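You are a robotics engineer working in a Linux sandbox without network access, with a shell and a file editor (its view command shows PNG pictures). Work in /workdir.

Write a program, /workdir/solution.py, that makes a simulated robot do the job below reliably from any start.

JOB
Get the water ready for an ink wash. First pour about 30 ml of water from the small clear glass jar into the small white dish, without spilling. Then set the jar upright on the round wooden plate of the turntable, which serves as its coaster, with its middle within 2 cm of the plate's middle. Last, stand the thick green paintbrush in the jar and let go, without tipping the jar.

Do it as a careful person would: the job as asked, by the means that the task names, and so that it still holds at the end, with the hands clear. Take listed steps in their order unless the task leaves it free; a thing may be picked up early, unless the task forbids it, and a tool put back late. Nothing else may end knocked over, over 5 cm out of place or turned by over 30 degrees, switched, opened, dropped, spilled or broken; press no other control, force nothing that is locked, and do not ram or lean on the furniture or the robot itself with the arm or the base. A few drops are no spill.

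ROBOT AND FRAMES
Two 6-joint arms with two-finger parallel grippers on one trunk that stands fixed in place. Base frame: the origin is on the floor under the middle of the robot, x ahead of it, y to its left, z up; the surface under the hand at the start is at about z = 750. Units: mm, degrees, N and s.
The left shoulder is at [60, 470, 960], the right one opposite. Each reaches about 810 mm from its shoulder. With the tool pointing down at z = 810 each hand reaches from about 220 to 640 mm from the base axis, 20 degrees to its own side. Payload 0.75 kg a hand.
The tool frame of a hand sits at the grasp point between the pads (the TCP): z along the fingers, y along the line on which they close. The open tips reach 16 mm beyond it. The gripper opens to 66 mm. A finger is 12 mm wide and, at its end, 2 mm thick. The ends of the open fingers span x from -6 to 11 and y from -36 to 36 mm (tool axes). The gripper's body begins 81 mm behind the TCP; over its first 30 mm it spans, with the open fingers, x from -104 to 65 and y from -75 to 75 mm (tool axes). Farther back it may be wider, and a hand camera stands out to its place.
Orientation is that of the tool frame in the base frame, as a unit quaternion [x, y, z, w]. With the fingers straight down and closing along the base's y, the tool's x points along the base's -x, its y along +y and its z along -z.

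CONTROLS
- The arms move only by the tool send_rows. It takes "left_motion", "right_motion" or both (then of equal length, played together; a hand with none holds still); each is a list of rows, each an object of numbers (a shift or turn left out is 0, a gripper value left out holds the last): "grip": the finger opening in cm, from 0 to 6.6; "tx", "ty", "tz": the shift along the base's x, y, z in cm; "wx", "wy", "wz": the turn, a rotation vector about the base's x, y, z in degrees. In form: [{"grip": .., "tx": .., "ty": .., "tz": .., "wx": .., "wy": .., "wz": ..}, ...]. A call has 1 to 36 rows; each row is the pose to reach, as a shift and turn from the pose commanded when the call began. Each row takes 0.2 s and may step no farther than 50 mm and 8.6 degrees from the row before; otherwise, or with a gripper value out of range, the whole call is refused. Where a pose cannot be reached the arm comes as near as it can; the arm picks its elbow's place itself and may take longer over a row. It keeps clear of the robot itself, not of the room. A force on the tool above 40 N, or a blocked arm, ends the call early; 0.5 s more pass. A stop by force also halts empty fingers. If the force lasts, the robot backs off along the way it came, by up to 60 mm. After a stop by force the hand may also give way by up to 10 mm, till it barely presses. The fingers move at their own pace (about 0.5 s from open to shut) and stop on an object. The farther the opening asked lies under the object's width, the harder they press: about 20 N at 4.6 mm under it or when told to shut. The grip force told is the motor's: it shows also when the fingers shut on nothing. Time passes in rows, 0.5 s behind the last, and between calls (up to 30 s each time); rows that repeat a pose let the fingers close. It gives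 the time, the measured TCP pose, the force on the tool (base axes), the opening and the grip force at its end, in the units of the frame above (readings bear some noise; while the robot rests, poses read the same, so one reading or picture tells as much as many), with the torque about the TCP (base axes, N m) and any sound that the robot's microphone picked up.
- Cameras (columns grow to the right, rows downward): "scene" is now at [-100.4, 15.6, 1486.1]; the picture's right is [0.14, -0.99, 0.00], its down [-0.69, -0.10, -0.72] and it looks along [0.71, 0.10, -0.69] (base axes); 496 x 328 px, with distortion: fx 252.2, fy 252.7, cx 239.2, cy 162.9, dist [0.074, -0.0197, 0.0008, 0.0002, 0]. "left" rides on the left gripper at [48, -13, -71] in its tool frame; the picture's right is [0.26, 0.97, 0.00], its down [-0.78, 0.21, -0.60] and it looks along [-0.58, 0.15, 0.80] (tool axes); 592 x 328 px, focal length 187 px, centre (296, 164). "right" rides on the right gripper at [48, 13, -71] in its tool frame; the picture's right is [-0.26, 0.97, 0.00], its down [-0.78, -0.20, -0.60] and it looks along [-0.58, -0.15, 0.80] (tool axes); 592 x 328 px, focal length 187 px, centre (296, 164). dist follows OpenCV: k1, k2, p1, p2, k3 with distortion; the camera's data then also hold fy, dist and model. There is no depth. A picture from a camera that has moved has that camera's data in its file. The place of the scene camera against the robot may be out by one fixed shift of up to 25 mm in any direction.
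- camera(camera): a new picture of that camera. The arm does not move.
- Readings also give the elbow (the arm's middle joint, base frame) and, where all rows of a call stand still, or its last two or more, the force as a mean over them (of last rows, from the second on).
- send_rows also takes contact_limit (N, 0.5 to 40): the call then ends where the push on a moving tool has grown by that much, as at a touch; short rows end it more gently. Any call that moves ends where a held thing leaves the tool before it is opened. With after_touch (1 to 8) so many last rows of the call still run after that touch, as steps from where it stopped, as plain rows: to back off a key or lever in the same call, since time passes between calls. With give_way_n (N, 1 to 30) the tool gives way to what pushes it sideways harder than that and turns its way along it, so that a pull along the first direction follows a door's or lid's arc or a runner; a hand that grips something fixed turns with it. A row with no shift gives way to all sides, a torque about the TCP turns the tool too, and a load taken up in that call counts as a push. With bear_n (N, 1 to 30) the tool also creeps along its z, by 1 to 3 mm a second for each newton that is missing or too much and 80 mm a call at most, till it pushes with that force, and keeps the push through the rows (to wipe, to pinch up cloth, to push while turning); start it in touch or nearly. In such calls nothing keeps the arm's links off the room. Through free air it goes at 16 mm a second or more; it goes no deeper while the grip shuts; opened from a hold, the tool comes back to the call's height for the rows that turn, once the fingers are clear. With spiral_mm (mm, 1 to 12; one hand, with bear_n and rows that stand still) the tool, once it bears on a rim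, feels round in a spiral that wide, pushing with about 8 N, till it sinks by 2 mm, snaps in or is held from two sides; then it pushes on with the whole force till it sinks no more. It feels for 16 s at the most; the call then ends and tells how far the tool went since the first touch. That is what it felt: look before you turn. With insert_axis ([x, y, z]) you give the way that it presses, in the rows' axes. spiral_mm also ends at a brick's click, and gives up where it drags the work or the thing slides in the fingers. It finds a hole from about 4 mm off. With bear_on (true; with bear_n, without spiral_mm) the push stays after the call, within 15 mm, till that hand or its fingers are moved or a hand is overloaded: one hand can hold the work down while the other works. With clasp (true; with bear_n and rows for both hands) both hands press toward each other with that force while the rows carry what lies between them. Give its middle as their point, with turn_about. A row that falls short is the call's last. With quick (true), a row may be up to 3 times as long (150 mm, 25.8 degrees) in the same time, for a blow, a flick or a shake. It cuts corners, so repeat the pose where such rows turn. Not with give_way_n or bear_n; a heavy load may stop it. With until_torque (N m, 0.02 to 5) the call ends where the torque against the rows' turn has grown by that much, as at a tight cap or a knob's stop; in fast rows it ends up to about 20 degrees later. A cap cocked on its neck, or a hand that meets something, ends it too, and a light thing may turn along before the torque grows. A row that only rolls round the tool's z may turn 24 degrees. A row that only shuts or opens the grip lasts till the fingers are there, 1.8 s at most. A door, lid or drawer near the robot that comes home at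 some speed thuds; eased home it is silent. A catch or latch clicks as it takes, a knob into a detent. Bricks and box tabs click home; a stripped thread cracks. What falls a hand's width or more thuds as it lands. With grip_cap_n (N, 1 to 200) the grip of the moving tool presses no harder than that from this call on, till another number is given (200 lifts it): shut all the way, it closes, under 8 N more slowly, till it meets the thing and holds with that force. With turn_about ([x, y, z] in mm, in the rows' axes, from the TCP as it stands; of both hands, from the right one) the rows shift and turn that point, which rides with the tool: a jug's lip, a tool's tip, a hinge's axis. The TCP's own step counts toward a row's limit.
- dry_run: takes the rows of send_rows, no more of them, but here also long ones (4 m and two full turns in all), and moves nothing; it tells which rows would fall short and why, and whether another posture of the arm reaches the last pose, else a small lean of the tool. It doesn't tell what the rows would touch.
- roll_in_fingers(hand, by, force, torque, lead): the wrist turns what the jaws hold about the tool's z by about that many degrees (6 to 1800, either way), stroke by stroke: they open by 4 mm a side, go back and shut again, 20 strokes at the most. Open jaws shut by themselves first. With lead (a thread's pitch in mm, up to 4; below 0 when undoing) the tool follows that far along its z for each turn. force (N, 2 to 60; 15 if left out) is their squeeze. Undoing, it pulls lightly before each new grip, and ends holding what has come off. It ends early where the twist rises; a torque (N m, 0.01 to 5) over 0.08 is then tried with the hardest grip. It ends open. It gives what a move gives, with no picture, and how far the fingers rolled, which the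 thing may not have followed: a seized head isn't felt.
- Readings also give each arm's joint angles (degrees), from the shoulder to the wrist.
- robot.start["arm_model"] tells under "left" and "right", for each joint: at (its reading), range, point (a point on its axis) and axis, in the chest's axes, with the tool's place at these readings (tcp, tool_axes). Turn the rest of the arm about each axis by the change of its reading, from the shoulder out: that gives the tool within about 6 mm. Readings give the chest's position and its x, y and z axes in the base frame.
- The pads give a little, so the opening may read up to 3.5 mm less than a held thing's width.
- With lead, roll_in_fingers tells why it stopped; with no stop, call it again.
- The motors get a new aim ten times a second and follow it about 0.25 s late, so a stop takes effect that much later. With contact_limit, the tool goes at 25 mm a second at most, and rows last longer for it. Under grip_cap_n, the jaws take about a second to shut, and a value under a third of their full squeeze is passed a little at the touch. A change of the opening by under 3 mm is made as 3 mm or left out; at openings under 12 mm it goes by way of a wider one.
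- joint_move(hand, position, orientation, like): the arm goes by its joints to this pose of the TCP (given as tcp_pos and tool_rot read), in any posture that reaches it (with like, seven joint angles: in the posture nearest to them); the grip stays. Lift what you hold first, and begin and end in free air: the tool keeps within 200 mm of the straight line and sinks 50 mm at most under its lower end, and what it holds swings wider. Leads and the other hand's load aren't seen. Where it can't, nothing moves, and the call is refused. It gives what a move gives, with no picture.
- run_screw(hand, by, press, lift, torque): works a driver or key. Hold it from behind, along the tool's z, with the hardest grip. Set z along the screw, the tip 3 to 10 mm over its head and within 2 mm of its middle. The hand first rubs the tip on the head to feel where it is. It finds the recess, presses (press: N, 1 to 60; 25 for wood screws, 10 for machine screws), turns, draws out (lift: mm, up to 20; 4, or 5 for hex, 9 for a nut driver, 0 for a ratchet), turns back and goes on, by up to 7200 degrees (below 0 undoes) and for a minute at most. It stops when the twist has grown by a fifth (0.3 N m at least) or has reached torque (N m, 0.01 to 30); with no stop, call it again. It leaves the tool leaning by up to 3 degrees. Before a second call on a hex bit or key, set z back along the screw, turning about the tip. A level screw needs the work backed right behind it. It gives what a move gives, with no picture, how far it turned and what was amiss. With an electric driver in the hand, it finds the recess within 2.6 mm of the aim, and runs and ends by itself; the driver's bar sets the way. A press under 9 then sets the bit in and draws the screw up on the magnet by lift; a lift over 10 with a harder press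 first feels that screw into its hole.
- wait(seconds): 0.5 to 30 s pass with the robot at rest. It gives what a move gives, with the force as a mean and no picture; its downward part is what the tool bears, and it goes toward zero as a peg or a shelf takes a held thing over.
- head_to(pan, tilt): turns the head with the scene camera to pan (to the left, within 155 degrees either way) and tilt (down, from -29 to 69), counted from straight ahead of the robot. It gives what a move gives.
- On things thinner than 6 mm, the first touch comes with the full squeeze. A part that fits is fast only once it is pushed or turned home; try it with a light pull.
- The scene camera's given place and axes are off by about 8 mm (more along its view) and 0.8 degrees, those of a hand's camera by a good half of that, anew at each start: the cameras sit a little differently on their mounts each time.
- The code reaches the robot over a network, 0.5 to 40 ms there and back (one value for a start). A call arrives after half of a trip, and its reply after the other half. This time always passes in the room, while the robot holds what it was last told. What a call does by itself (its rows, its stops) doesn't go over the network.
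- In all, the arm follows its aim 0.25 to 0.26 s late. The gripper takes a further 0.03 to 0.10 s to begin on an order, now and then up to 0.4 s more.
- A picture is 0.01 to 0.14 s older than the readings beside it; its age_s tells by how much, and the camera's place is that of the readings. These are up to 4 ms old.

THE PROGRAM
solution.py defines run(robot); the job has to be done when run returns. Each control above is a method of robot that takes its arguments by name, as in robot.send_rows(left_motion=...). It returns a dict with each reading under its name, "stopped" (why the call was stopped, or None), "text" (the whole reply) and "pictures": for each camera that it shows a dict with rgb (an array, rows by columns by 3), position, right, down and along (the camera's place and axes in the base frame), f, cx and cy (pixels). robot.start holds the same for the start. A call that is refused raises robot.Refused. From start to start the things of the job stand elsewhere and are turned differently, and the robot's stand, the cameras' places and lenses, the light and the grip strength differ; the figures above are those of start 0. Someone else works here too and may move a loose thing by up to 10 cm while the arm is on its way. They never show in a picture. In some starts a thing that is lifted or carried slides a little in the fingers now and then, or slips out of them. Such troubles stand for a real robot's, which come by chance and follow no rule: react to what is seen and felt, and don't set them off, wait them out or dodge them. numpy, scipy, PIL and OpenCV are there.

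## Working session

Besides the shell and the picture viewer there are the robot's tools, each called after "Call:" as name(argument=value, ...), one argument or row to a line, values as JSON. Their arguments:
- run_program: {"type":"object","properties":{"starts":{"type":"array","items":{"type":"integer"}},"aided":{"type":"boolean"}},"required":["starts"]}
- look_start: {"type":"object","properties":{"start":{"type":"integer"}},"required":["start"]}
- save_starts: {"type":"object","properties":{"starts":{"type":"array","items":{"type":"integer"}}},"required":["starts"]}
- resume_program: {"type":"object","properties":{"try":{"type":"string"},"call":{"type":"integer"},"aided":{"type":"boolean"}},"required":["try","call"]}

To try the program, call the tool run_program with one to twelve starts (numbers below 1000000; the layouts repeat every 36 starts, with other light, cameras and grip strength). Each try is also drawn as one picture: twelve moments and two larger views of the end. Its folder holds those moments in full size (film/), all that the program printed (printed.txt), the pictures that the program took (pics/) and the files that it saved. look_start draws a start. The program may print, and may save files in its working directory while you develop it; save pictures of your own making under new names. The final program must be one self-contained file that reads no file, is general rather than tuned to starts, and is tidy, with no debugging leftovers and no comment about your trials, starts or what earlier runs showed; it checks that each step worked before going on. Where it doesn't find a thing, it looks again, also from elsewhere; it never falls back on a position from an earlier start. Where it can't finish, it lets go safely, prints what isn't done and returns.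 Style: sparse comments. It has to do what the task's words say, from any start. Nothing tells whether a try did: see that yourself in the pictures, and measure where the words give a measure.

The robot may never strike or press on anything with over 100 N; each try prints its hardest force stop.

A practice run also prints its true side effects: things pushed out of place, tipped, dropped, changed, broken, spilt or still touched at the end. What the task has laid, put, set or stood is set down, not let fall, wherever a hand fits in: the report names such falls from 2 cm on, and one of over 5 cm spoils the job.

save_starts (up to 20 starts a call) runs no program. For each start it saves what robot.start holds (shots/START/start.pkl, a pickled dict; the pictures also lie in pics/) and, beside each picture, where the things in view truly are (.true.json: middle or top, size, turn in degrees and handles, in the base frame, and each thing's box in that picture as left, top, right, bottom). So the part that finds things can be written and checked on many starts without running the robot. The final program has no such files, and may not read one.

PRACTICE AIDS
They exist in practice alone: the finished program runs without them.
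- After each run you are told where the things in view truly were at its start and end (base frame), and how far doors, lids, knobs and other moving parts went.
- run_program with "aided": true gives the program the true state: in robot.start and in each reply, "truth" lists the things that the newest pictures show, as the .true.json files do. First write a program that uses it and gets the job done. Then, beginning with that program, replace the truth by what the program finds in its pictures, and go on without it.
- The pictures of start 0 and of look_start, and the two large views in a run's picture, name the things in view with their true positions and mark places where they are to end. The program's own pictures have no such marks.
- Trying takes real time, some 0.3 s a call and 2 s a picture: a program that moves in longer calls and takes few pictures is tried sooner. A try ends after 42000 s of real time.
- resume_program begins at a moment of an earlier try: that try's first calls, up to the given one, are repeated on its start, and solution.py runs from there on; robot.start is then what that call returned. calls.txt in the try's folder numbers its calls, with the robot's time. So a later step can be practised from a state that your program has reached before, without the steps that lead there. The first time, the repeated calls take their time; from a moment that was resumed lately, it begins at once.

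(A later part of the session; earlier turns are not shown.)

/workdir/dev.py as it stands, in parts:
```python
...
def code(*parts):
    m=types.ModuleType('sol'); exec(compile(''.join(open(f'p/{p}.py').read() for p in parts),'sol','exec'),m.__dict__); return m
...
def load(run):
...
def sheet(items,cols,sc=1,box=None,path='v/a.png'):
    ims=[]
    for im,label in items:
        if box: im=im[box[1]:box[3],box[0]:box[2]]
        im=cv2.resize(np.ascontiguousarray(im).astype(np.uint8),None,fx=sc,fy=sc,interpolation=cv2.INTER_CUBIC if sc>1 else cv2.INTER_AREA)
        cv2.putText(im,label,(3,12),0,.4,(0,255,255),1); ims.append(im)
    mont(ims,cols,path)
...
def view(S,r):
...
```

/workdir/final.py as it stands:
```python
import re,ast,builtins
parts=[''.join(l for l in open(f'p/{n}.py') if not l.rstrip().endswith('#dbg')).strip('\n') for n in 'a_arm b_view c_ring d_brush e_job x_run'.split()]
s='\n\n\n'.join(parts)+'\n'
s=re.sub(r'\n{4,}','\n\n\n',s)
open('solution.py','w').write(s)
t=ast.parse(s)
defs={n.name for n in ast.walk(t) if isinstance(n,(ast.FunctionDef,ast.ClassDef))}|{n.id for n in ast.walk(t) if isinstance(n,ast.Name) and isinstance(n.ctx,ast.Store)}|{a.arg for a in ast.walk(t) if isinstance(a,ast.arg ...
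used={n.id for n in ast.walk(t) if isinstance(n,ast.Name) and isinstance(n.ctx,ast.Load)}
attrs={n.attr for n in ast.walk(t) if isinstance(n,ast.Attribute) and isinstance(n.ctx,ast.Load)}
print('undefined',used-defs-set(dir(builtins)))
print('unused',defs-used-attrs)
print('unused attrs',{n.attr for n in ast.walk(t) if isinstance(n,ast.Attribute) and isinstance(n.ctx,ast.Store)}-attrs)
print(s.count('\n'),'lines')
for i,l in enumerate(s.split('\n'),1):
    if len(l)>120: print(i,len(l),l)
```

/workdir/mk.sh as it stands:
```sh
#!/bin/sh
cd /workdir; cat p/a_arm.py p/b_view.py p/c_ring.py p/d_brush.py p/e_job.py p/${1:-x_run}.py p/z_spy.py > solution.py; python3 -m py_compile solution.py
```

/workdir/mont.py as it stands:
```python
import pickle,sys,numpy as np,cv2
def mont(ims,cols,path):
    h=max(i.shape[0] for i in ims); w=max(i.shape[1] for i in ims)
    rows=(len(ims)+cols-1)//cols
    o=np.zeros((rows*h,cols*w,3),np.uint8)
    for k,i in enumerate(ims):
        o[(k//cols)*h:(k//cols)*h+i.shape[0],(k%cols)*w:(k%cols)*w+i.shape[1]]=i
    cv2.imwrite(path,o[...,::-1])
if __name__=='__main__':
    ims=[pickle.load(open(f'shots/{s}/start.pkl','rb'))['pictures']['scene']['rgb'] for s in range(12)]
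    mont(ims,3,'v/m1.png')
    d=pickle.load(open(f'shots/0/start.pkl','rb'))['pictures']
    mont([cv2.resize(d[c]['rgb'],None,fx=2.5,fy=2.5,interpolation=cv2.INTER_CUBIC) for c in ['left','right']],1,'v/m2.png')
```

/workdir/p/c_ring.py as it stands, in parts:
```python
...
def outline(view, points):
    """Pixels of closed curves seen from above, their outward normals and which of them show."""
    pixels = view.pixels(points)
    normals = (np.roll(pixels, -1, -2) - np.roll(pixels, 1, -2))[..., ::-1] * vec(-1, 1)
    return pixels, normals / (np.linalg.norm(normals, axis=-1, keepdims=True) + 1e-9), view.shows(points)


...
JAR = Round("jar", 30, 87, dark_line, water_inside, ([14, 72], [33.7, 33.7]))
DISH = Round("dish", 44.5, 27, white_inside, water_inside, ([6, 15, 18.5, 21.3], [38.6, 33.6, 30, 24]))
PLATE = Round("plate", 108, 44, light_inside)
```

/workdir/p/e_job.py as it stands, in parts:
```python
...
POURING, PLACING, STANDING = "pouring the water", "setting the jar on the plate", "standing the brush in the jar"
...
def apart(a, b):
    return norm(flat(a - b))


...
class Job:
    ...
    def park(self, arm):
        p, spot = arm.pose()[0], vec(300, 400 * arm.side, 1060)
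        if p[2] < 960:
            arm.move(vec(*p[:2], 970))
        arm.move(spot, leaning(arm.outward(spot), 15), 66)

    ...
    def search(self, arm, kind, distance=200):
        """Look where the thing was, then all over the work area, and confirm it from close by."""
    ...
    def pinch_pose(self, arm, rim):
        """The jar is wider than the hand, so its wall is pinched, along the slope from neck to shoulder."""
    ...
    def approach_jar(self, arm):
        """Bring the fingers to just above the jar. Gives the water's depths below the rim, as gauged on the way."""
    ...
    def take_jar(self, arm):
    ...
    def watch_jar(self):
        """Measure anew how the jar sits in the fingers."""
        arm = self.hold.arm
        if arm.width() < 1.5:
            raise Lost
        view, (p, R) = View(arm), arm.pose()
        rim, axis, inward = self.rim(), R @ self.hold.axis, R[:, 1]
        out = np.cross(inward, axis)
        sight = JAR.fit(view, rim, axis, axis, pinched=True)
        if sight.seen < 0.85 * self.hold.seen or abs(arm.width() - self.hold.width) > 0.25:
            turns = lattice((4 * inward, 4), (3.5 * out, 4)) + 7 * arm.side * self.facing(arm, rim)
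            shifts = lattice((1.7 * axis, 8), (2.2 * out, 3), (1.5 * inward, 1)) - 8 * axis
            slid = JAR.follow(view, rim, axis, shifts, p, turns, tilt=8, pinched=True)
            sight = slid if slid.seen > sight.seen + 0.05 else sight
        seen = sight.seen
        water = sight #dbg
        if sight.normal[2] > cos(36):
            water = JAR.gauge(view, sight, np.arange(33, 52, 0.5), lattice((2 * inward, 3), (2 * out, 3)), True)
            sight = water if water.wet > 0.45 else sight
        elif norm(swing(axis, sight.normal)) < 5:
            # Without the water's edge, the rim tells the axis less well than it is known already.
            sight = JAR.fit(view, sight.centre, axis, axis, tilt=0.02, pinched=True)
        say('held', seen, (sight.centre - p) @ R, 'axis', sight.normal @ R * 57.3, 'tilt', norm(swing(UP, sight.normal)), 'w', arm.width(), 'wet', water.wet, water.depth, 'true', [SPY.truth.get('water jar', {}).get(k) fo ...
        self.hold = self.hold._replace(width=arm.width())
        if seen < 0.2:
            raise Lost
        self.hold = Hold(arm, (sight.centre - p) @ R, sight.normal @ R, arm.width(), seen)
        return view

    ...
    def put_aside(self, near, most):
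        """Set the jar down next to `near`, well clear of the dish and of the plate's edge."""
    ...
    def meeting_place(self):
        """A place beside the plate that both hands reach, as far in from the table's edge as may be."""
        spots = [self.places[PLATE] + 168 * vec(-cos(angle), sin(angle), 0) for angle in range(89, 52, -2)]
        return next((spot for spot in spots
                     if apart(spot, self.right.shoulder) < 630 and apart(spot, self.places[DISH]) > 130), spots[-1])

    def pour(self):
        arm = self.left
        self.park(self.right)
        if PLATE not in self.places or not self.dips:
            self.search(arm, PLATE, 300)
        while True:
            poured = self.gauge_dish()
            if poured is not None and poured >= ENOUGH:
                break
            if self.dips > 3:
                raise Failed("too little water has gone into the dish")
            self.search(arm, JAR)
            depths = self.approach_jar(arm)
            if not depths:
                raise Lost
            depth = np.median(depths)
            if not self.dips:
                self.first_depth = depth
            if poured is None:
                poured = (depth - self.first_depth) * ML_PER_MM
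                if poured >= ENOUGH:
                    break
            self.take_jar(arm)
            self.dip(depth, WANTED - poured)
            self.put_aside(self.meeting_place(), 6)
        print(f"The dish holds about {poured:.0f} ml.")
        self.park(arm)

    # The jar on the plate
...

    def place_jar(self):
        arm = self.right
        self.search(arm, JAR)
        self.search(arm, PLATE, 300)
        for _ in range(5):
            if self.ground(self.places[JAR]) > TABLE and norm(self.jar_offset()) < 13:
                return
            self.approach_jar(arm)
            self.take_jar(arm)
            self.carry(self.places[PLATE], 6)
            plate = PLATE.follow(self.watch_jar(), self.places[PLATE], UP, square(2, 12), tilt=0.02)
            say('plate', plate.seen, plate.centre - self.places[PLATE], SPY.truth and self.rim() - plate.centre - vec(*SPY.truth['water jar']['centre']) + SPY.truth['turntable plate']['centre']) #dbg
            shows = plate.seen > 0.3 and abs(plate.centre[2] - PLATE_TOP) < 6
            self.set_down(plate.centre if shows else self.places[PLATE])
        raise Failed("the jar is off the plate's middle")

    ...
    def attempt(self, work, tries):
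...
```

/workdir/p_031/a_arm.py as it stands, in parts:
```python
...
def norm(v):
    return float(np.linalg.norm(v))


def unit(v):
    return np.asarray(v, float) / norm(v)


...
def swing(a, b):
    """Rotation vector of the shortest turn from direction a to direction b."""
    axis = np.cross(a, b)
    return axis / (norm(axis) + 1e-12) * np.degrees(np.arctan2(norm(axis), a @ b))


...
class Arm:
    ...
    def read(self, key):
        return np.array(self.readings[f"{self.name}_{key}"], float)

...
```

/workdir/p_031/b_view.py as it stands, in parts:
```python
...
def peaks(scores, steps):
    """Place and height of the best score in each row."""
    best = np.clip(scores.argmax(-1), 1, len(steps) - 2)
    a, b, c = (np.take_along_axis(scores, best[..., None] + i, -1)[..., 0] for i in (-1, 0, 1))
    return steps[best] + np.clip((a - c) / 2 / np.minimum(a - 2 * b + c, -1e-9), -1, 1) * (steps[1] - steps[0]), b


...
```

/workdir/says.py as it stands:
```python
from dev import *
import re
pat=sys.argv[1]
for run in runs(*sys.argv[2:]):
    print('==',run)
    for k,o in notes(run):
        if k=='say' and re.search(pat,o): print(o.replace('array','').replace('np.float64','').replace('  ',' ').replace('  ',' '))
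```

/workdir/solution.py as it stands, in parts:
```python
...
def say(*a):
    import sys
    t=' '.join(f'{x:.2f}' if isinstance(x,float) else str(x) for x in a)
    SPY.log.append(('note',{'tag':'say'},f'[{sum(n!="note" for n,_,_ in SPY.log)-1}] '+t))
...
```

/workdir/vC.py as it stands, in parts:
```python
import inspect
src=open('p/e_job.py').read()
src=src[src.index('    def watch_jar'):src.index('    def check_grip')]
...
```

```bash
cd /workdir && python3 - <<'E'
s=open('p/e_job.py').read()
def rep(a,b):
    global s
    assert s.count(a)==1,a
    s=s.replace(a,b)
rep("""        elif norm(swing(axis, sight.normal)) < 5:
            # Without the water's edge, the rim tells the axis less well than it is known already.
""","""        elif (sight.centre - rim) @ R[:, 2] < 3:
            # Without the water's edge the rim tells the axis poorly, so that is kept unless the jar has slid.
""")
rep("""        print(f"The dish holds about {poured:.0f} ml.")
        self.park(arm)
""","""        print(f"The dish holds about {poured:.0f} ml.")
""")
rep("""    def place_jar(self):
        arm = self.right
        self.search(arm, JAR)
""","""    def pass_jar(self):
        \"\"\"The left hand brings the jar to where the right one can take it.\"\"\"
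        self.park(self.right)
        self.search(self.left, JAR)
        self.approach_jar(self.left)
        self.take_jar(self.left)
        self.put_aside(self.meeting_place(), 6)
        self.park(self.left)

    def place_jar(self):
        arm = self.right
        self.park(self.left)
        self.search(arm, JAR)
        if apart(self.places[JAR], arm.shoulder) > 680:
            self.pass_jar()
            self.search(arm, JAR)
""")
open('p/e_job.py','w').write(s)
E
cat > vS.py <<'E'
def strides(view,points): return np.maximum(1, NEAR / np.linalg.norm(points - view.eye, axis=-1, keepdims=True))
def scores(view, cue, points):
    pixels, normals, shown = outline(view, points)
    total = np.sum(np.clip(cue(view, pixels, normals*strides(view,points)), -0.3, 1) * shown, -1)
    return total / np.maximum(shown.sum(-1), 0.6 * points.shape[-2])
def trace(view, cue, points, reach):
    pixels, normals, shown = outline(view, points)
    normals2=normals*strides(view,points)
    steps = np.arange(-reach, reach + 0.1, 0.5)
    offsets, strength = peaks(cue(view, pixels[:, None] + steps[:, None] * normals2[:, None], normals2[:, None]), steps)
    found, good = pixels + offsets[:, None] * normals2, shown & (strength > 0.5)
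    return lambda others: np.sum((view.pixels(others) - found) * normals, 1)[good], max(shown.sum(), 0.6 * len(points))
E
for n in 70 85; do (echo NEAR=$n; cat vS.py) > vS$n.py; done
python3 - <<'E'
from dev import *
S=code('a_arm','b_view','c_ring','d_brush','e_job')
J=S.Job(types.SimpleNamespace(start=pickle.load(open('shots/0/start.pkl','rb'))))
for arm in (J.left,J.right):
    for d in range(620,760,10):
        rim=arm.shoulder*[1,1,0]+d*S.unit([.53,-.85*arm.side,0])+[0,0,837]
        try: p,R=J.pinch_pose(arm,rim); print(d,int(round(np.degrees(np.arctan2(-R[2,0],-R[2,2])))),end='; ')
        except S.Failed: print(d,'no',end='; ')
    print()
E
export OMP_NUM_THREADS=1; echo == now; python3 t56.py | grep -E "303|mean|slope|-> (2[0-4]|3[6-9]|4)"; for v in vS70 vS85; do echo == $v; python3 t56.py $v.py | grep -E "303|mean|slope|-> (2[0-4]|3[6-9]|4)"; done
```

```text
620 25; 630 25; 640 25; 650 28; 660 31; 670 34; 680 37; 690 40; 700 43; 710 46; 720 52; 730 no; 740 no; 750 no; 
620 25; 630 25; 640 25; 650 28; 660 31; 670 37; 680 40; 690 46; 700 55; 710 no; 720 no; 730 no; 740 no; 750 no; 
== now
021:58   got 37 -> 37 err +0.7 dep 39.3 [14.7 15.7 15.9 16.4 16.3 16.3] 0.58 0.53 0.61 0.61 0.00
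031:303  got 44 -> 34 err +0.3 dep 39.7 [14.7 15.3 16.3 17.1 16.1 16.1] 0.60 0.57 0.62 0.58 0.00
033:303  got 34 -> 34 err +0.1 dep 38.9 [14.6 13.8 12.8 13.2 13.4 13.4] 0.57 0.61 0.58 0.62 0.00
034:303  got 49 -> 38 err +1.3 dep 38.7 [15.  14.4 12.9 14.  16.7 16.7] 0.57 0.68 0.54 0.55 0.00
mean [29.6 -0.  38.9] sd [2.49, 0.65, 1.17] range 25.0 38.0 dry looks 8
depth slope [ 0.8 29.6] sd 2.299423794330713
== vS70
021:58   got 37 -> 37 err +0.8 dep 39.3 [14.7 15.6 15.8 15.4 16.4 16.4] 0.55 0.54 0.62 0.59 0.00
031:303  got 44 -> 37 err +1.2 dep 39.7 [14.7 13.  17.2 16.2 17.  17. ] 0.41 0.65 0.71 0.49 0.00
033:303  got 34 -> 35 err +0.6 dep 38.9 [14.6 12.4 13.2 14.1 13.8 13.8] 0.66 0.59 0.59 0.55 0.00
034:303  got 49 -> 38 err +1.3 dep 38.7 [15.  14.8 13.4 14.8 16.6 16.6] 0.63 0.69 0.53 0.55 0.00
mean [29.7  0.  38.9] sd [2.58, 0.68, 1.17] range 25.0 38.0 dry looks 8
depth slope [ 0.8 29.6] sd 2.3918655669492095
== vS85
019:43   got 28 -> 24 err -0.0 dep 38.4 [14.7 15.5 15.5 15.4 15.7 15.7] 0.54 0.71 0.65 0.59 0.00
021:58   got 37 -> 37 err +0.6 dep 39.3 [14.7 15.9 17.1 16.1 16.2 16.2] 0.57 0.53 0.61 0.62 0.00
031:109  got 19 -> 24 err +0.4 dep 36.1 [14.6 14.6 13.7 13.4 13.5 13.5] 0.68 0.71 0.61 0.68 0.00
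031:303  got 44 -> 39 err +1.6 dep 39.7 [14.7 17.3 17.5 16.1 17.4 17.4] 0.56 0.64 0.55 0.49 0.00
033:303  got 34 -> 34 err +0.3 dep 38.9 [14.6 13.5 13.3 13.8 13.6 13.6] 0.50 0.61 0.59 0.55 0.00
034:303  got 49 -> 38 err +1.3 dep 38.7 [15.  14.3 13.9 15.7 16.7 16.7] 0.58 0.57 0.57 0.57 0.00
mean [29.8  0.1 38.9] sd [2.59, 0.72, 1.17] range 24.0 39.0 dry looks 8
depth slope [ 0.8 29.8] sd 2.387653274461568
```

```bash
cd /workdir && cat p/x_resume.py; cat > p/x_pass.py <<'E'

def run(robot):
    job=Job(robot)
    job.done.add(POURING); job.dips=1
    job.search(job.left,PLATE,300); job.search(job.left,DISH)
    job.attempt(job.work,8)
    print(job.done)
E
./mk.sh x_pass; sed -n '80,86p' runs/034_start306/calls.txt | cut -c1-150
```

```text
MODEL0={'arm_model': {'left': {'at': [50.01, 7.53, 0.0, 69.55, 0.0, 103.58, 49.87], 'range': [[-175.0, 175.0], [-104.0, 70.0], [0.0, 0.0], [2.0, 178.0], [-175.0, 175.0], [-105.0, 126.0], [-175.0, 175.0]], 'point': [[60.0, 470.0, -48.0], [60.0, 470.0, 0.0], [60.0, 470.0, 0.0], [123.2, 394.7, 289.6], [248.5, 245.3, 334.4], [311.1, 170.6, 356.7], [310.3, 171.6, 252.0]], 'axis': [[0.0, 0.0, -1.0], [0.7662, 0.6426, 0.0], [0.0, 0.0, 0.0], [0.7662, 0.6426, 0.0], [-0.6263, 0.7468, -0.2237], [0.7662, 0.6426, 0.0], [0.0074, -0.0088, 0.9999]], 'slides': [False, False, False, False, False, False, False], 'tcp': [309.7, 172.4, 157.0], 'tool_axes': [[-1.0, 0.0017, 0.0066], [0.0018, 1.0, 0.0087], [-0.0066, 0.0088, -0.9999]]}, 'right': {'at': [53.07, 22.17, 0.0, 66.32, -0.09, 92.23, 52.96], 'range': [[-175.0, 175.0], [-104.0, 70.0], [0.0, 0.0], [2.0, 178.0], [-175.0, 175.0], [-105.0, 126.0], [-175.0, 175.0]], 'point': [[60.0, -470.0, -48.1], [60.0, -470.0, 0.0], [60.0, -470.0, 0.0], [161.2, -335.4, 255.3], [281.3, -175.6, 260.6], [341.4, -95.7, 263.2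], [340.7, -96.8, 158.5]], 'axis': [[0.0, 0.0, 1.0], [-0.7994, 0.6008, 0.0], [0.0, 0.0, 0.0], [-0.7994, 0.6008, 0.0], [0.6006, 0.7991, 0.0263], [-0.7993, 0.6009, -0.0015], [-0.0064, -0.011, -0.9999]], 'slides': [False, False, False, False, False, False, False], 'tcp': [340.2, -97.9, 63.5], 'tool_axes': [[-1.0, -0.001, 0.0056], [-0.0011, 0.9999, -0.011], [-0.0056, -0.011, -0.9999]]}}, 'chest position': [-0.0, 0.1, 960.2]}

def run(robot):
    job = Job(robot); job.done.add(POURING); job.places[DISH]=vec(*robot.truth.get('mixing dish',{}).get('centre',[500,300,765]))
    job.right.move(grip=30,hold=2)
    job.attempt(job.work, 5)
80 115.1 s camera
81 116.4 s send_rows
82 119.0 s send_rows
83 120.3 s send_rows
84 122.4 s send_rows
85 124.4 s send_rows
86 124.4 s camera
```

Call:
resume_program(
  try="034_start306",
  call=94,
  aided=true,
)

```text
start 306: the program ran to its end; ended at 334 s after 129 calls; force stops 0; side effects: none; picture: runs/035_start306/film.png
truly, at the start (base frame, mm): water jar middle [519.0, 156.0, 794.0], turned -64.0 degrees; mixing dish middle [534.0, 320.0, 765.0], turned 173.0 degrees; turntable top [520.0, -50.0, 795.0], turned -90.0 degrees; ink brush middle [520.0, -200.0, 756.0], turned -90.0 degrees; turntable plate middle [520.0, -50.0, 788.0], turned to -0.0 degrees (shut 0.0, open 360.0)
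truly, at the end (base frame, mm): water jar middle [517.0, -52.0, 839.0], turned -101.0 degrees; mixing dish middle [534.0, 320.0, 765.0], turned 172.0 degrees; turntable top [520.0, -50.0, 795.0], turned -81.0 degrees; ink brush middle [524.0, -35.0, 880.0], turned -36.0 degrees
truly, parts that move: turntable plate turns from 0 (shut) to 360 (open) degrees: -0 at the start, -0 to 9.5 on the way, 9.5 at the end
{'setting the jar on the plate', 'standing the brush in the jar', 'pouring the water'}
```

```bash
cd /workdir; python3 says.py 'put|see jar|RECOV' 035_start306 | head -14 | cut -c1-130; rm -rf p_035; cp -r p p_035; python3 final.py && cp solution.py final_036.py && python3 -m py_compile solution.py && grep -c "dbg\|SPY\|say(" solution.py
```

```text
== runs/035_start306
[2] see jar left None
[4] see jar left (([433. , 118.2, 842. ]), ([-0.5, -0.2]), (0.71))
[15] see jar right (([446.9, 122.3, 838.9]), ([-0.7, -2.4]), (0.91))
[17] see jar right (([442.2, 122.9, 837.6]), ([-0.6, -2.4]), (0.89))
[21] see jar left None
[23] see jar left (([440.9, 132.4, 842.9]), ([-0.3, -4.4]), (0.65))
[25] see jar left (([448.9, 127.7, 832.6]), ([1.5, 1.2]), (0.69))
[27] see jar left (([451.9, 126.9, 839.8]), ([ 1. , -0.4]), (0.67))
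[29] see jar left (([452.5, 126.5, 836.5]), ([ 1.6, -0.8]), (0.76))
[31] see jar left (([453.3, 125.9, 836.9]), ([ 0.8, -1.3]), (0.84))
[45] put [[410.0, 86.0, 794.0], 0]
[51] see jar right (([402.4, 92.9, 835.8]), ([ 0.2, -0.4]), (0.93))
[53] see jar right (([402.3, 91.7, 836.8]), ([ 0. , -0.4]), (0.94))
undefined set()
unused {None, '_', 'run', '__init__'}
unused attrs set()
1155 lines
0
```

Call:
run_program(
  starts=[312,313,314,315,316,317,318,319,320,321,322,323],
)

```text
start 312: the program ran to its end; ended at 214 s after 140 calls; force stops 0; side effects: none; picture: runs/036_start312/film.png
truly, at the start (base frame, mm): water jar middle [527.0, 107.0, 794.0], turned -88.0 degrees; mixing dish middle [477.0, 230.0, 765.0], turned -116.0 degrees; turntable top [470.0, -100.0, 795.0], turned -90.0 degrees; ink brush middle [470.0, -250.0, 756.0], turned -90.0 degrees; turntable plate middle [470.0, -100.0, 788.0], turned to -0.0 degrees (shut 0.0, open 360.0)
truly, at the end (base frame, mm): water jar middle [470.0, -105.0, 839.0], turned -112.0 degrees; mixing dish middle [477.0, 230.0, 765.0], turned -116.0 degrees; turntable top [470.0, -100.0, 795.0], turned -96.0 degrees; ink brush middle [473.0, -87.0, 880.0], turned -73.0 degrees
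truly, parts that move: turntable plate turns from 0 (shut) to 360 (open) degrees: -0 at the start, -6.1 to -0 on the way, -6.1 at the end
The dish holds about 33 ml.

start 313: the program ran to its end; ended at 414 s after 271 calls; force stops 0; side effects: spilled 11 ml or g; something was spilt; picture: runs/036_start313/film.png
truly, at the start (base frame, mm): water jar middle [376.0, 141.0, 794.0], turned -30.0 degrees; mixing dish middle [471.0, 328.0, 765.0], turned -146.0 degrees; turntable top [470.0, -100.0, 795.0], turned -90.0 degrees; ink brush middle [470.0, -250.0, 756.0], turned -90.0 degrees; turntable plate middle [470.0, -100.0, 788.0], turned to -0.0 degrees (shut 0.0, open 360.0)
truly, at the end (base frame, mm): water jar middle [469.0, -103.0, 839.0], turned -76.0 degrees; mixing dish middle [471.0, 328.0, 765.0], turned -146.0 degrees; turntable top [470.0, -100.0, 795.0], turned -84.0 degrees; ink brush middle [475.0, -86.0, 880.0], turned -41.0 degrees; turntable plate middle [470.0, -100.0, 788.0], turned to 5.7 degrees (shut 0.0, open 360.0)
truly, parts that move: turntable plate turns from 0 (shut) to 360 (open) degrees: -0 at the start, -0.8 to 5.7 on the way, 5.7 at the end
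The dish holds about 33 ml.

start 314: the program ran to its end; ended at 219 s after 144 calls; force stops 0; side effects: none; picture: runs/036_start314/film.png
truly, at the start (base frame, mm): water jar middle [573.0, 146.0, 794.0], turned 165.0 degrees; mixing dish middle [371.0, 346.0, 765.0], turned -139.0 degrees; turntable top [470.0, -50.0, 795.0], turned -90.0 degrees; ink brush middle [470.0, -200.0, 756.0], turned -90.0 degrees; turntable plate middle [470.0, -50.0, 788.0], turned to -0.0 degrees (shut 0.0, open 360.0)
truly, at the end (base frame, mm): water jar middle [468.0, -49.0, 839.0], turned 139.0 degrees; mixing dish middle [371.0, 346.0, 765.0], turned -139.0 degrees; turntable top [470.0, -50.0, 795.0], turned -92.0 degrees; ink brush middle [477.0, -33.0, 880.0], turned -32.0 degrees
truly, parts that move: turntable plate turns from 0 (shut) to 360 (open) degrees: -0 at the start, -2.7 to -0 on the way, -1.6 at the end
The dish holds about 31 ml.

start 315: the program ran to its end; ended at 208 s after 134 calls; force stops 0; side effects: something was spilt; picture: runs/036_start315/film.png
truly, at the start (base frame, mm): water jar middle [338.0, 121.0, 794.0], turned 48.0 degrees; mixing dish middle [494.0, 99.0, 765.0], turned 2.0 degrees; turntable top [420.0, -100.0, 795.0], turned -90.0 degrees; ink brush middle [420.0, -250.0, 756.0], turned -90.0 degrees; turntable plate middle [420.0, -100.0, 788.0], turned to -0.0 degrees (shut 0.0, open 360.0)
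truly, at the end (base frame, mm): water jar middle [421.0, -101.0, 839.0], turned 33.0 degrees; mixing dish middle [494.0, 99.0, 765.0], turned 2.0 degrees; turntable top [420.0, -100.0, 795.0], turned -94.0 degrees; ink brush middle [424.0, -82.0, 880.0], turned -83.0 degrees; turntable plate middle [420.0, -100.0, 788.0], turned to -4.5 degrees (shut 0.0, open 360.0)
truly, parts that move: turntable plate turns from 0 (shut) to 360 (open) degrees: -0 at the start, -4.5 to -0 on the way, -4.5 at the end
The dish holds about 26 ml.

start 316: the program ran to its end; ended at 210 s after 133 calls; force stops 0; side effects: none; picture: runs/036_start316/film.png
truly, at the start (base frame, mm): water jar middle [429.0, 172.0, 794.0], turned -57.0 degrees; mixing dish middle [583.0, 265.0, 765.0], turned -173.0 degrees; turntable top [520.0, -100.0, 795.0], turned -90.0 degrees; ink brush middle [520.0, -250.0, 756.0], turned -90.0 degrees; turntable plate middle [520.0, -100.0, 788.0], turned to -0.0 degrees (shut 0.0, open 360.0)
truly, at the end (base frame, mm): water jar middle [518.0, -97.0, 839.0], turned -78.0 degrees; mixing dish middle [583.0, 265.0, 765.0], turned -174.0 degrees; turntable top [520.0, -100.0, 795.0], turned -87.0 degrees; ink brush middle [524.0, -80.0, 880.0], turned -42.0 degrees
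truly, parts that move: turntable plate turns from 0 (shut) to 360 (open) degrees: -0 at the start, -0 to 3.3 on the way, 3.3 at the end
The dish holds about 33 ml.

start 317: the program ran to its end; ended at 215 s after 140 calls; force stops 0; side effects: none; picture: runs/036_start317/film.png
truly, at the start (base frame, mm): water jar middle [570.0, 94.0, 794.0], turned -25.0 degrees; mixing dish middle [542.0, 245.0, 765.0], turned -26.0 degrees; turntable top [520.0, -50.0, 795.0], turned -90.0 degrees; ink brush middle [520.0, -200.0, 756.0], turned -90.0 degrees; turntable plate middle [520.0, -50.0, 788.0], turned to -0.0 degrees (shut 0.0, open 360.0)
truly, at the end (base frame, mm): water jar middle [524.0, -50.0, 839.0], turned -51.0 degrees; mixing dish middle [542.0, 245.0, 765.0], turned -26.0 degrees; turntable top [520.0, -50.0, 795.0], turned -90.0 degrees; ink brush middle [531.0, -33.0, 880.0], turned -54.0 degrees
truly, parts that move: turntable plate turns from 0 (shut) to 360 (open) degrees: -0 at the start, -0 to 0.1 on the way, 0 at the end
The dish holds about 34 ml.

start 318: the program ran to its end; ended at 279 s after 156 calls; force stops 0; side effects: none; picture: runs/036_start318/film.png
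truly, at the start (base frame, mm): water jar middle [435.0, 83.0, 794.0], turned -78.0 degrees; mixing dish middle [460.0, 202.0, 765.0], turned 178.0 degrees; turntable top [470.0, -100.0, 795.0], turned -90.0 degrees; ink brush middle [470.0, -250.0, 756.0], turned -90.0 degrees; turntable plate middle [470.0, -100.0, 788.0], turned to -0.0 degrees (shut 0.0, open 360.0)
truly, at the end (base frame, mm): water jar middle [471.0, -100.0, 839.0], turned -89.0 degrees; mixing dish middle [460.0, 202.0, 765.0], turned 178.0 degrees; ink brush middle [481.0, -84.0, 880.0], turned -53.0 degrees
truly, parts that move: turntable plate turns from 0 (shut) to 360 (open) degrees: -0 at the start, -2.1 to -0 on the way, -2.1 at the end
The dish holds about 29 ml.

start 319: the program ran to its end; ended at 343 s after 231 calls; force stops 0; side effects: spilled 6 ml or g; something was spilt; picture: runs/036_start319/film.png
truly, at the start (base frame, mm): water jar middle [470.0, 159.0, 794.0], turned -20.0 degrees; mixing dish middle [379.0, 284.0, 765.0], turned -23.0 degrees; turntable top [420.0, -50.0, 795.0], turned -90.0 degrees; ink brush middle [420.0, -200.0, 756.0], turned -90.0 degrees; turntable plate middle [420.0, -50.0, 788.0], turned to -0.0 degrees (shut 0.0, open 360.0)
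truly, at the end (base frame, mm): water jar middle [419.0, -50.0, 839.0], turned -5.0 degrees; mixing dish middle [379.0, 284.0, 765.0], turned -23.0 degrees; turntable top [420.0, -50.0, 795.0], turned -93.0 degrees; ink brush middle [419.0, -32.0, 880.0], turned -56.0 degrees
truly, parts that move: turntable plate turns from 0 (shut) to 360 (open) degrees: -0 at the start, -3.9 to -0 on the way, -2.7 at the end
The dish holds about 33 ml.

start 320: the program ran to its end; ended at 226 s after 148 calls; force stops 0; side effects: none; picture: runs/036_start320/film.png
truly, at the start (base frame, mm): water jar middle [436.0, 77.0, 794.0], turned 100.0 degrees; mixing dish middle [574.0, 304.0, 765.0], turned 38.0 degrees; turntable top [470.0, -150.0, 795.0], turned -90.0 degrees; ink brush middle [470.0, -300.0, 756.0], turned -90.0 degrees; turntable plate middle [470.0, -150.0, 788.0], turned to -0.0 degrees (shut 0.0, open 360.0)
truly, at the end (base frame, mm): water jar middle [469.0, -150.0, 839.0], turned 95.0 degrees; mixing dish middle [574.0, 304.0, 765.0], turned 38.0 degrees; turntable top [470.0, -150.0, 795.0], turned -88.0 degrees; ink brush middle [479.0, -134.0, 880.0], turned -87.0 degrees; turntable plate middle [470.0, -150.0, 788.0], turned to 1.5 degrees (shut 0.0, open 360.0)
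truly, parts that move: turntable plate turns from 0 (shut) to 360 (open) degrees: -0 at the start, -0 to 1.5 on the way, 1.5 at the end
The dish holds about 31 ml.

start 321: the program ran to its end; ended at 220 s after 138 calls; force stops 0; side effects: none; picture: runs/036_start321/film.png
truly, at the start (base frame, mm): water jar middle [322.0, 125.0, 794.0], turned 87.0 degrees; mixing dish middle [431.0, 242.0, 765.0], turned -82.0 degrees; turntable top [420.0, -150.0, 795.0], turned -90.0 degrees; ink brush middle [420.0, -300.0, 756.0], turned -90.0 degrees; turntable plate middle [420.0, -150.0, 788.0], turned to -0.0 degrees (shut 0.0, open 360.0)
truly, at the end (base frame, mm): water jar middle [418.0, -150.0, 839.0], turned 70.0 degrees; mixing dish middle [431.0, 242.0, 765.0], turned -82.0 degrees; turntable top [420.0, -150.0, 795.0], turned -87.0 degrees; ink brush middle [424.0, -132.0, 880.0], turned -30.0 degrees; turntable plate middle [420.0, -150.0, 788.0], turned to 2.6 degrees (shut 0.0, open 360.0)
truly, parts that move: turntable plate turns from 0 (shut) to 360 (open) degrees: -0 at the start, -0 to 2.6 on the way, 2.6 at the end
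The dish holds about 26 ml.

start 322: the program ran to its end; ended at 212 s after 137 calls; force stops 0; side effects: none; picture: runs/036_start322/film.png
truly, at the start (base frame, mm): water jar middle [375.0, 97.0, 794.0], turned 66.0 degrees; mixing dish middle [509.0, 245.0, 765.0], turned -88.0 degrees; turntable top [420.0, -150.0, 795.0], turned -90.0 degrees; ink brush middle [420.0, -300.0, 756.0], turned -90.0 degrees; turntable plate middle [420.0, -150.0, 788.0], turned to -0.0 degrees (shut 0.0, open 360.0)
truly, at the end (base frame, mm): water jar middle [417.0, -148.0, 839.0], turned 57.0 degrees; mixing dish middle [509.0, 245.0, 765.0], turned -88.0 degrees; turntable top [420.0, -150.0, 795.0], turned -87.0 degrees; ink brush middle [419.0, -129.0, 880.0], turned -101.0 degrees; turntable plate middle [420.0, -150.0, 788.0], turned to 2.9 degrees (shut 0.0, open 360.0)
truly, parts that move: turntable plate turns from 0 (shut) to 360 (open) degrees: -0 at the start, -0 to 2.9 on the way, 2.9 at the end
The dish holds about 28 ml.

start 323: the program ran to its end; ended at 307 s after 204 calls; force stops 0; side effects: spilled 5 ml or g; something was spilt; picture: runs/036_start323/film.png
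truly, at the start (base frame, mm): water jar middle [374.0, 143.0, 794.0], turned -133.0 degrees; mixing dish middle [388.0, 323.0, 765.0], turned -150.0 degrees; turntable top [470.0, -100.0, 795.0], turned -90.0 degrees; ink brush middle [470.0, -250.0, 756.0], turned -90.0 degrees; turntable plate middle [470.0, -100.0, 788.0], turned to -0.0 degrees (shut 0.0, open 360.0)
truly, at the end (base frame, mm): water jar middle [468.0, -98.0, 839.0], turned -166.0 degrees; mixing dish middle [388.0, 323.0, 765.0], turned -150.0 degrees; turntable top [470.0, -100.0, 795.0], turned -96.0 degrees; ink brush middle [476.0, -81.0, 880.0], turned -64.0 degrees; turntable plate middle [470.0, -100.0, 788.0], turned to -6.4 degrees (shut 0.0, open 360.0)
truly, parts that move: turntable plate turns from 0 (shut) to 360 (open) degrees: -0 at the start, -6.4 to -0 on the way, -6.4 at the end
The dish holds about 32 ml.
```

```bash
cd /workdir; cat pk.py; for s in 313 319 323 315; do ls runs/036_start$s/pics | grep png | tr '\n' ' ' | sed 's/.png//g; s/_left/L/g; s/_right/R/g'; echo; done; head -5 runs/036_start313/calls.txt
```

```text
from dev import *
# pk.py run cols scale picnumbers...
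run=glob.glob('runs/'+sys.argv[1])[0]
it=[(cv2.imread(f)[...,::-1],f.split('/')[-1]) for n in sys.argv[4:] for f in glob.glob(f'{run}/pics/{int(n):03d}_*.png')]
sheet(it,int(sys.argv[2]),float(sys.argv[3]))
000L 000R 000_scene 003L 006L 008L 011L 013L 015L 018L 020L 023L 025L 028L 030L 032L 036L 039L 041L 047L 052L 066L 068L 073R 076R 078R 081R 083R 086R 088R 091R 093R 095R 104R 107R 112L 114L 117L 119L 121L 124L 126L 128L 144R 146R 149R 151R 153R 155R 158R 160R 162R 165R 173R 175R 178R 180R 182R 184R 186R 189R 191R 193R 195R 207R 209R 212R 214R 216R 218R 220R 222R 227R 229R 231R 233R 235R 238R 240R 242R 244R 247R 253R 262R 264R 266R 268R 274R 290L 292L 302L 304L 307R 
000L 000R 000_scene 003L 006L 008L 010L 013L 016L 018L 021L 023L 026L 028L 030L 039L 041L 044L 046L 048L 051L 054L 056L 059L 061L 064L 066L 068L 072L 075L 077L 081L 100L 102L 107R 110R 112R 114R 117R 119R 121R 124R 126R 145R 147R 150R 152R 154R 156R 159R 161R 163R 165R 167R 171R 183R 185R 187R 189R 192R 194R 196R 198R 201R 204R 209R 220R 222R 224R 226R 232R 249L 252L 261L 265R 
000L 000R 000_scene 003L 006L 008L 010L 013L 015L 018L 020L 023L 025L 028L 030L 033L 035L 039L 041L 044L 049L 053L 068L 070L 075R 077R 080R 082R 084R 087R 089R 092R 094R 097R 100R 115R 117R 120R 122R 124R 127R 129R 131R 134R 136R 139R 146R 148R 151R 153R 155R 157R 160R 162R 164R 167R 171R 173R 185R 187R 189R 191R 196R 198R 215L 218L 221L 223L 232L 236R 
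000L 000R 000_scene 003L 006L 008L 010L 013L 016L 018L 021L 023L 026L 028L 030L 034L 037L 039L 043L 060L 063L 068R 070R 073R 075R 077R 080R 082R 085R 087R 090R 095R 108R 110R 113R 115R 119R 121R 137L 140L 143L 145L 155L 158R 
1 2.4 s send_rows
2 4.3 s send_rows
3 4.3 s camera
4 11.2 s send_rows
5 11.2 s camera
```

```bash
cd /workdir && rm -f v/a.png; python3 pk.py 036_start313 4 0.8 66 73 88 91 93 95 104 112 119 124 126 128 144 158 160 162 165 173 186 189 191 193 195 207
```

```text
(no output)
```

View /workdir/v/a.png

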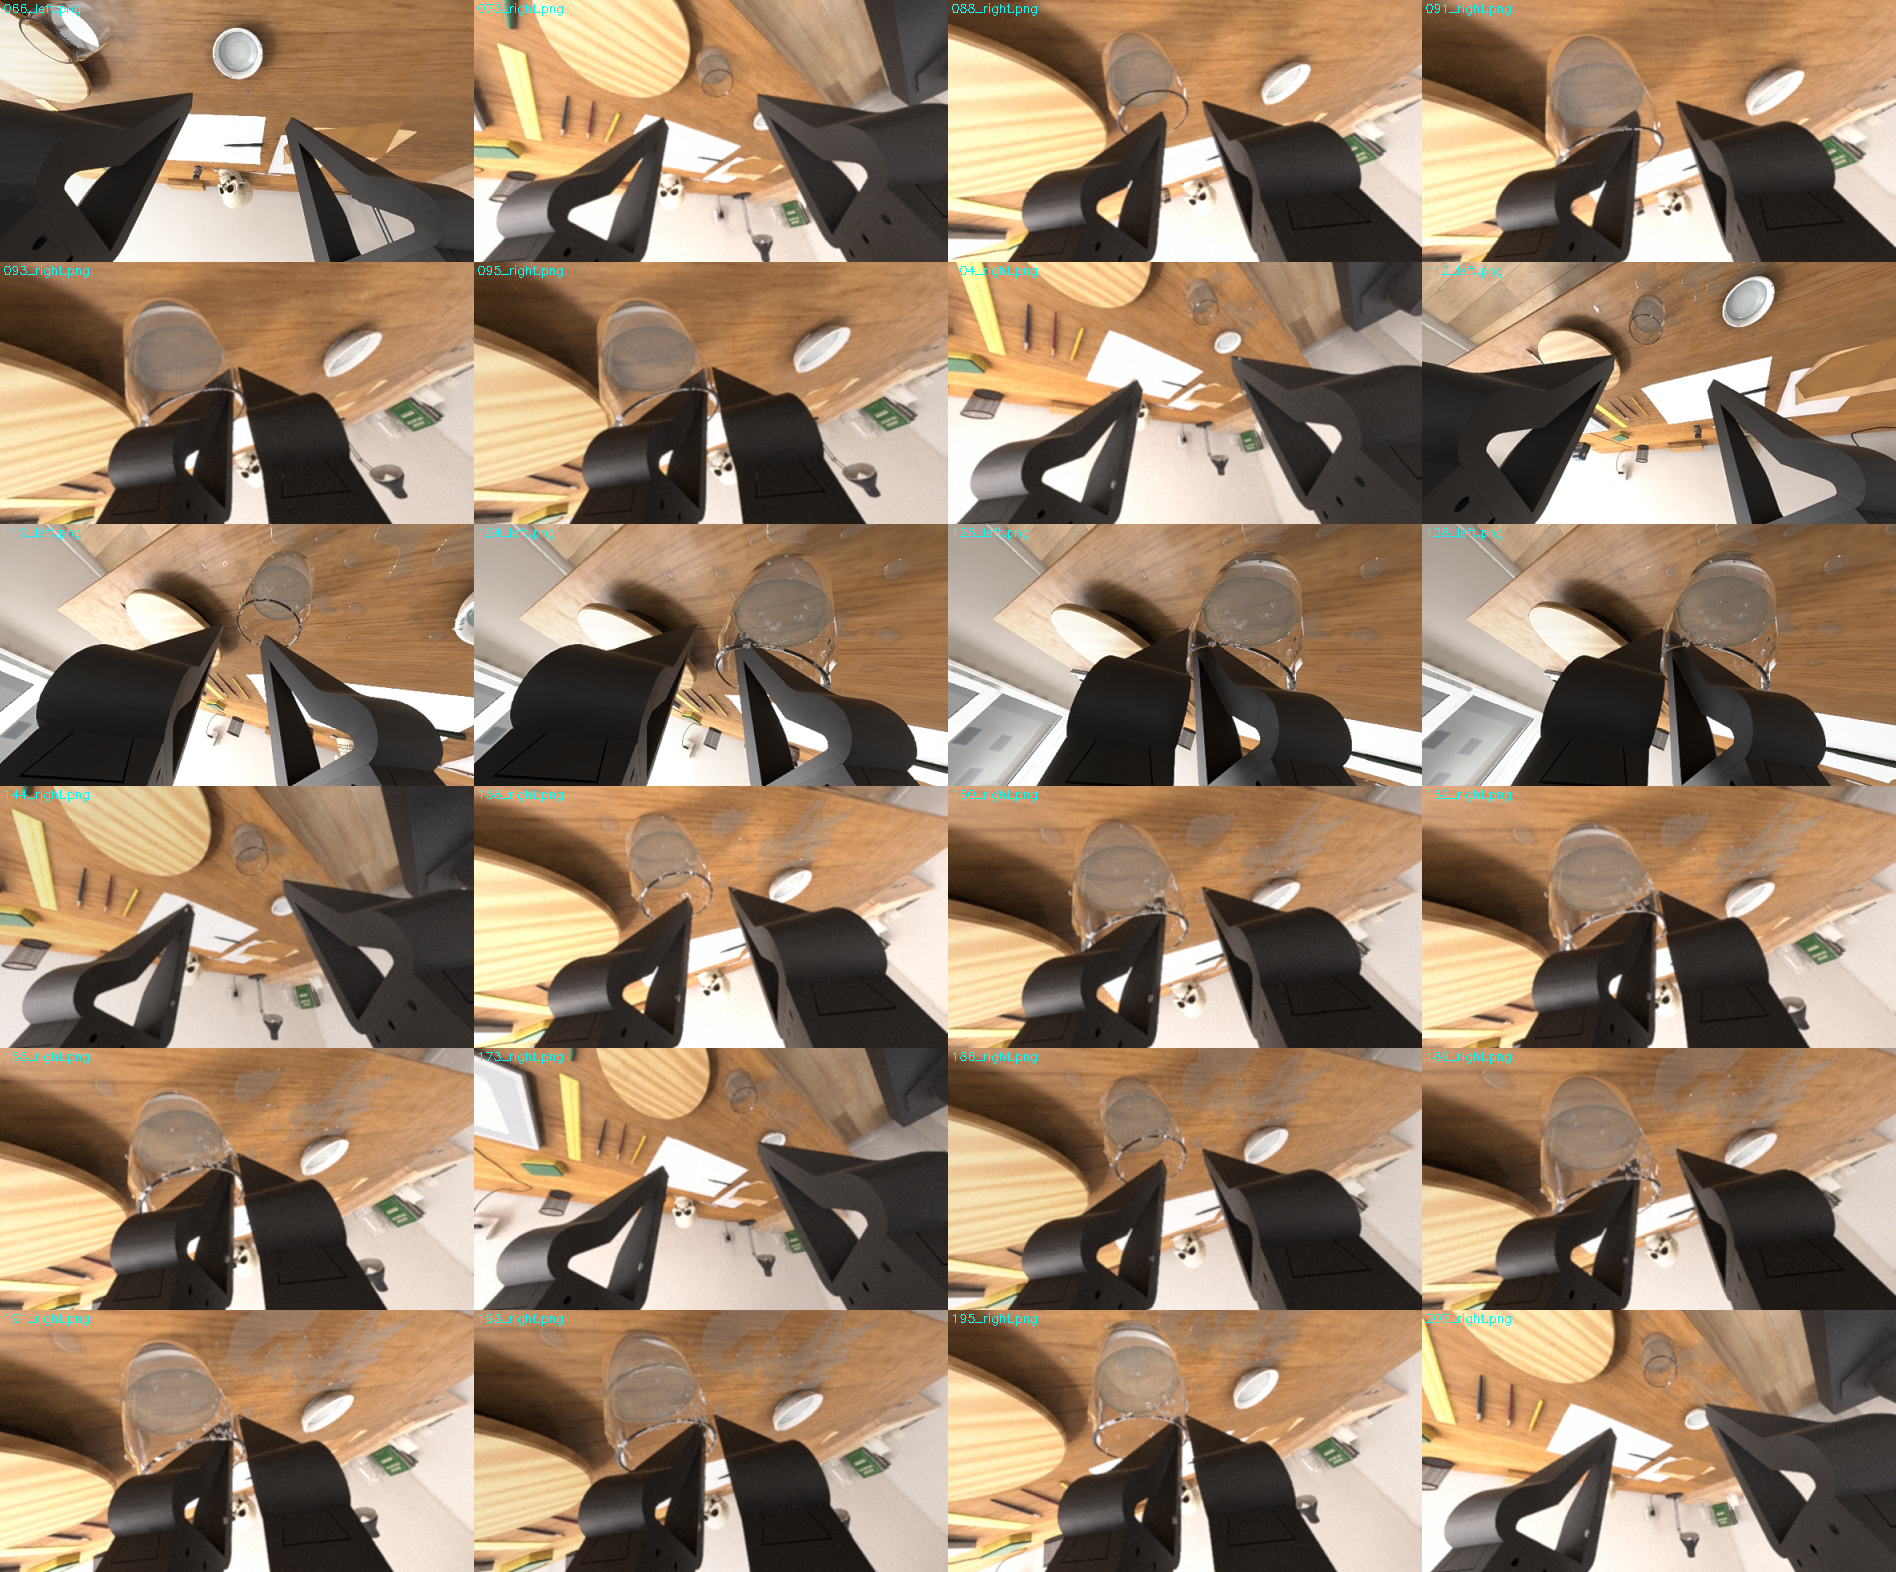

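```bash
cd /workdir && rm -f v/a.png; python3 - <<'E'
from dev import *
it=[]
for run,ns in (('036_start319',(26,28,30,39,41,54,61,64,66,68,100,126)),('036_start323',(68,75,92,94,97,100,115,131,134,136,139,146))):
    it+=[(cv2.imread(f)[...,::-1],run[-3:]+' '+f.split('/')[-1]) for n in ns for f in glob.glob(f'runs/{run}/pics/{n:03d}_*.png')]
sheet(it,4,.8)
E
cat t48.py; awk 'NR>=83 && NR<=95' runs/036_start313/calls.txt | tr '\n' ';'; ls runs/036_start313 runs/036_start313/pics | head -20; cat runs/036_start313/pics/093_right.json
```

```text
from dev import *
for run in runs(*sys.argv[1:]):
    L=pickle.load(open(run+'/log.pkl','rb')); n=-1; jar=None; ev=None; P=None
    for k,a,o in L:
        if k=='note': continue
        n+=1
        t=o.get('truth') or []; t=t.get('things',t) if isinstance(t,dict) else t
        j=[(np.array(x['centre']),x['tilt']) for x in t if x['name']=='water jar']
        if k=='send_rows':
            h='left' if 'left_motion' in a else 'right'
            slid=P is not None and 'go<' in a['tag'] and ('carry' in a['tag'] or 'jar' in a['tag']) or 'dip' in a['tag']
            if (o['stopped'] and 'left the tool' in o['stopped'] and 'brush' not in a['tag']) or (slid and P[h+'_gripper_width']<7 and o[h+'_grasp_force']<10):
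                ev=n; print(run[5:],n,a['tag'],h,'rows',len(a[h+'_motion']),'from',np.array(P[h+'_tcp_pos']),'to',np.array(o[h+'_tcp_pos']),'w',P[h+'_gripper_width'],o[h+'_gripper_width'],'g',o[h+'_grasp_force'],'jar',jar,(o['stopped'] or '')[:17],[x for x in o['text'].split('\n') if 'heard' in x])
        if j:
            jar=j[0]
            if ev is not None and k=='camera': print('    then',n,jar); ev=None
        if 'left_tcp_pos' in o: P=o
83 133.7 s send_rows;84 134.5 s send_rows;85 136.2 s send_rows;86 136.3 s camera;87 139.7 s send_rows;88 139.7 s camera;89 143.2 s send_rows;90 146.8 s send_rows;91 148.5 s send_rows;92 148.5 s camera;93 152.7 s send_rows;94 152.8 s camera;95 156.4 s send_rows;runs/036_start313:
calls.txt
film
film.png
pics
printed.txt
solution.py

runs/036_start313/pics:
000_left.json
000_left.png
000_right.json
000_right.png
000_scene.json
000_scene.png
003_left.json
003_left.png
006_left.json
006_left.png
008_left.json
{"position": [339.4, 59.4, 874.4], "right": [-0.24, 0.9129, 0.3302], "down": [0.5588, -0.1481, 0.8159], "along": [0.7937, 0.3804, -0.4746], "f": 187.3, "cx": 296.0, "cy": 164.0, "age_s": 0.117}
```

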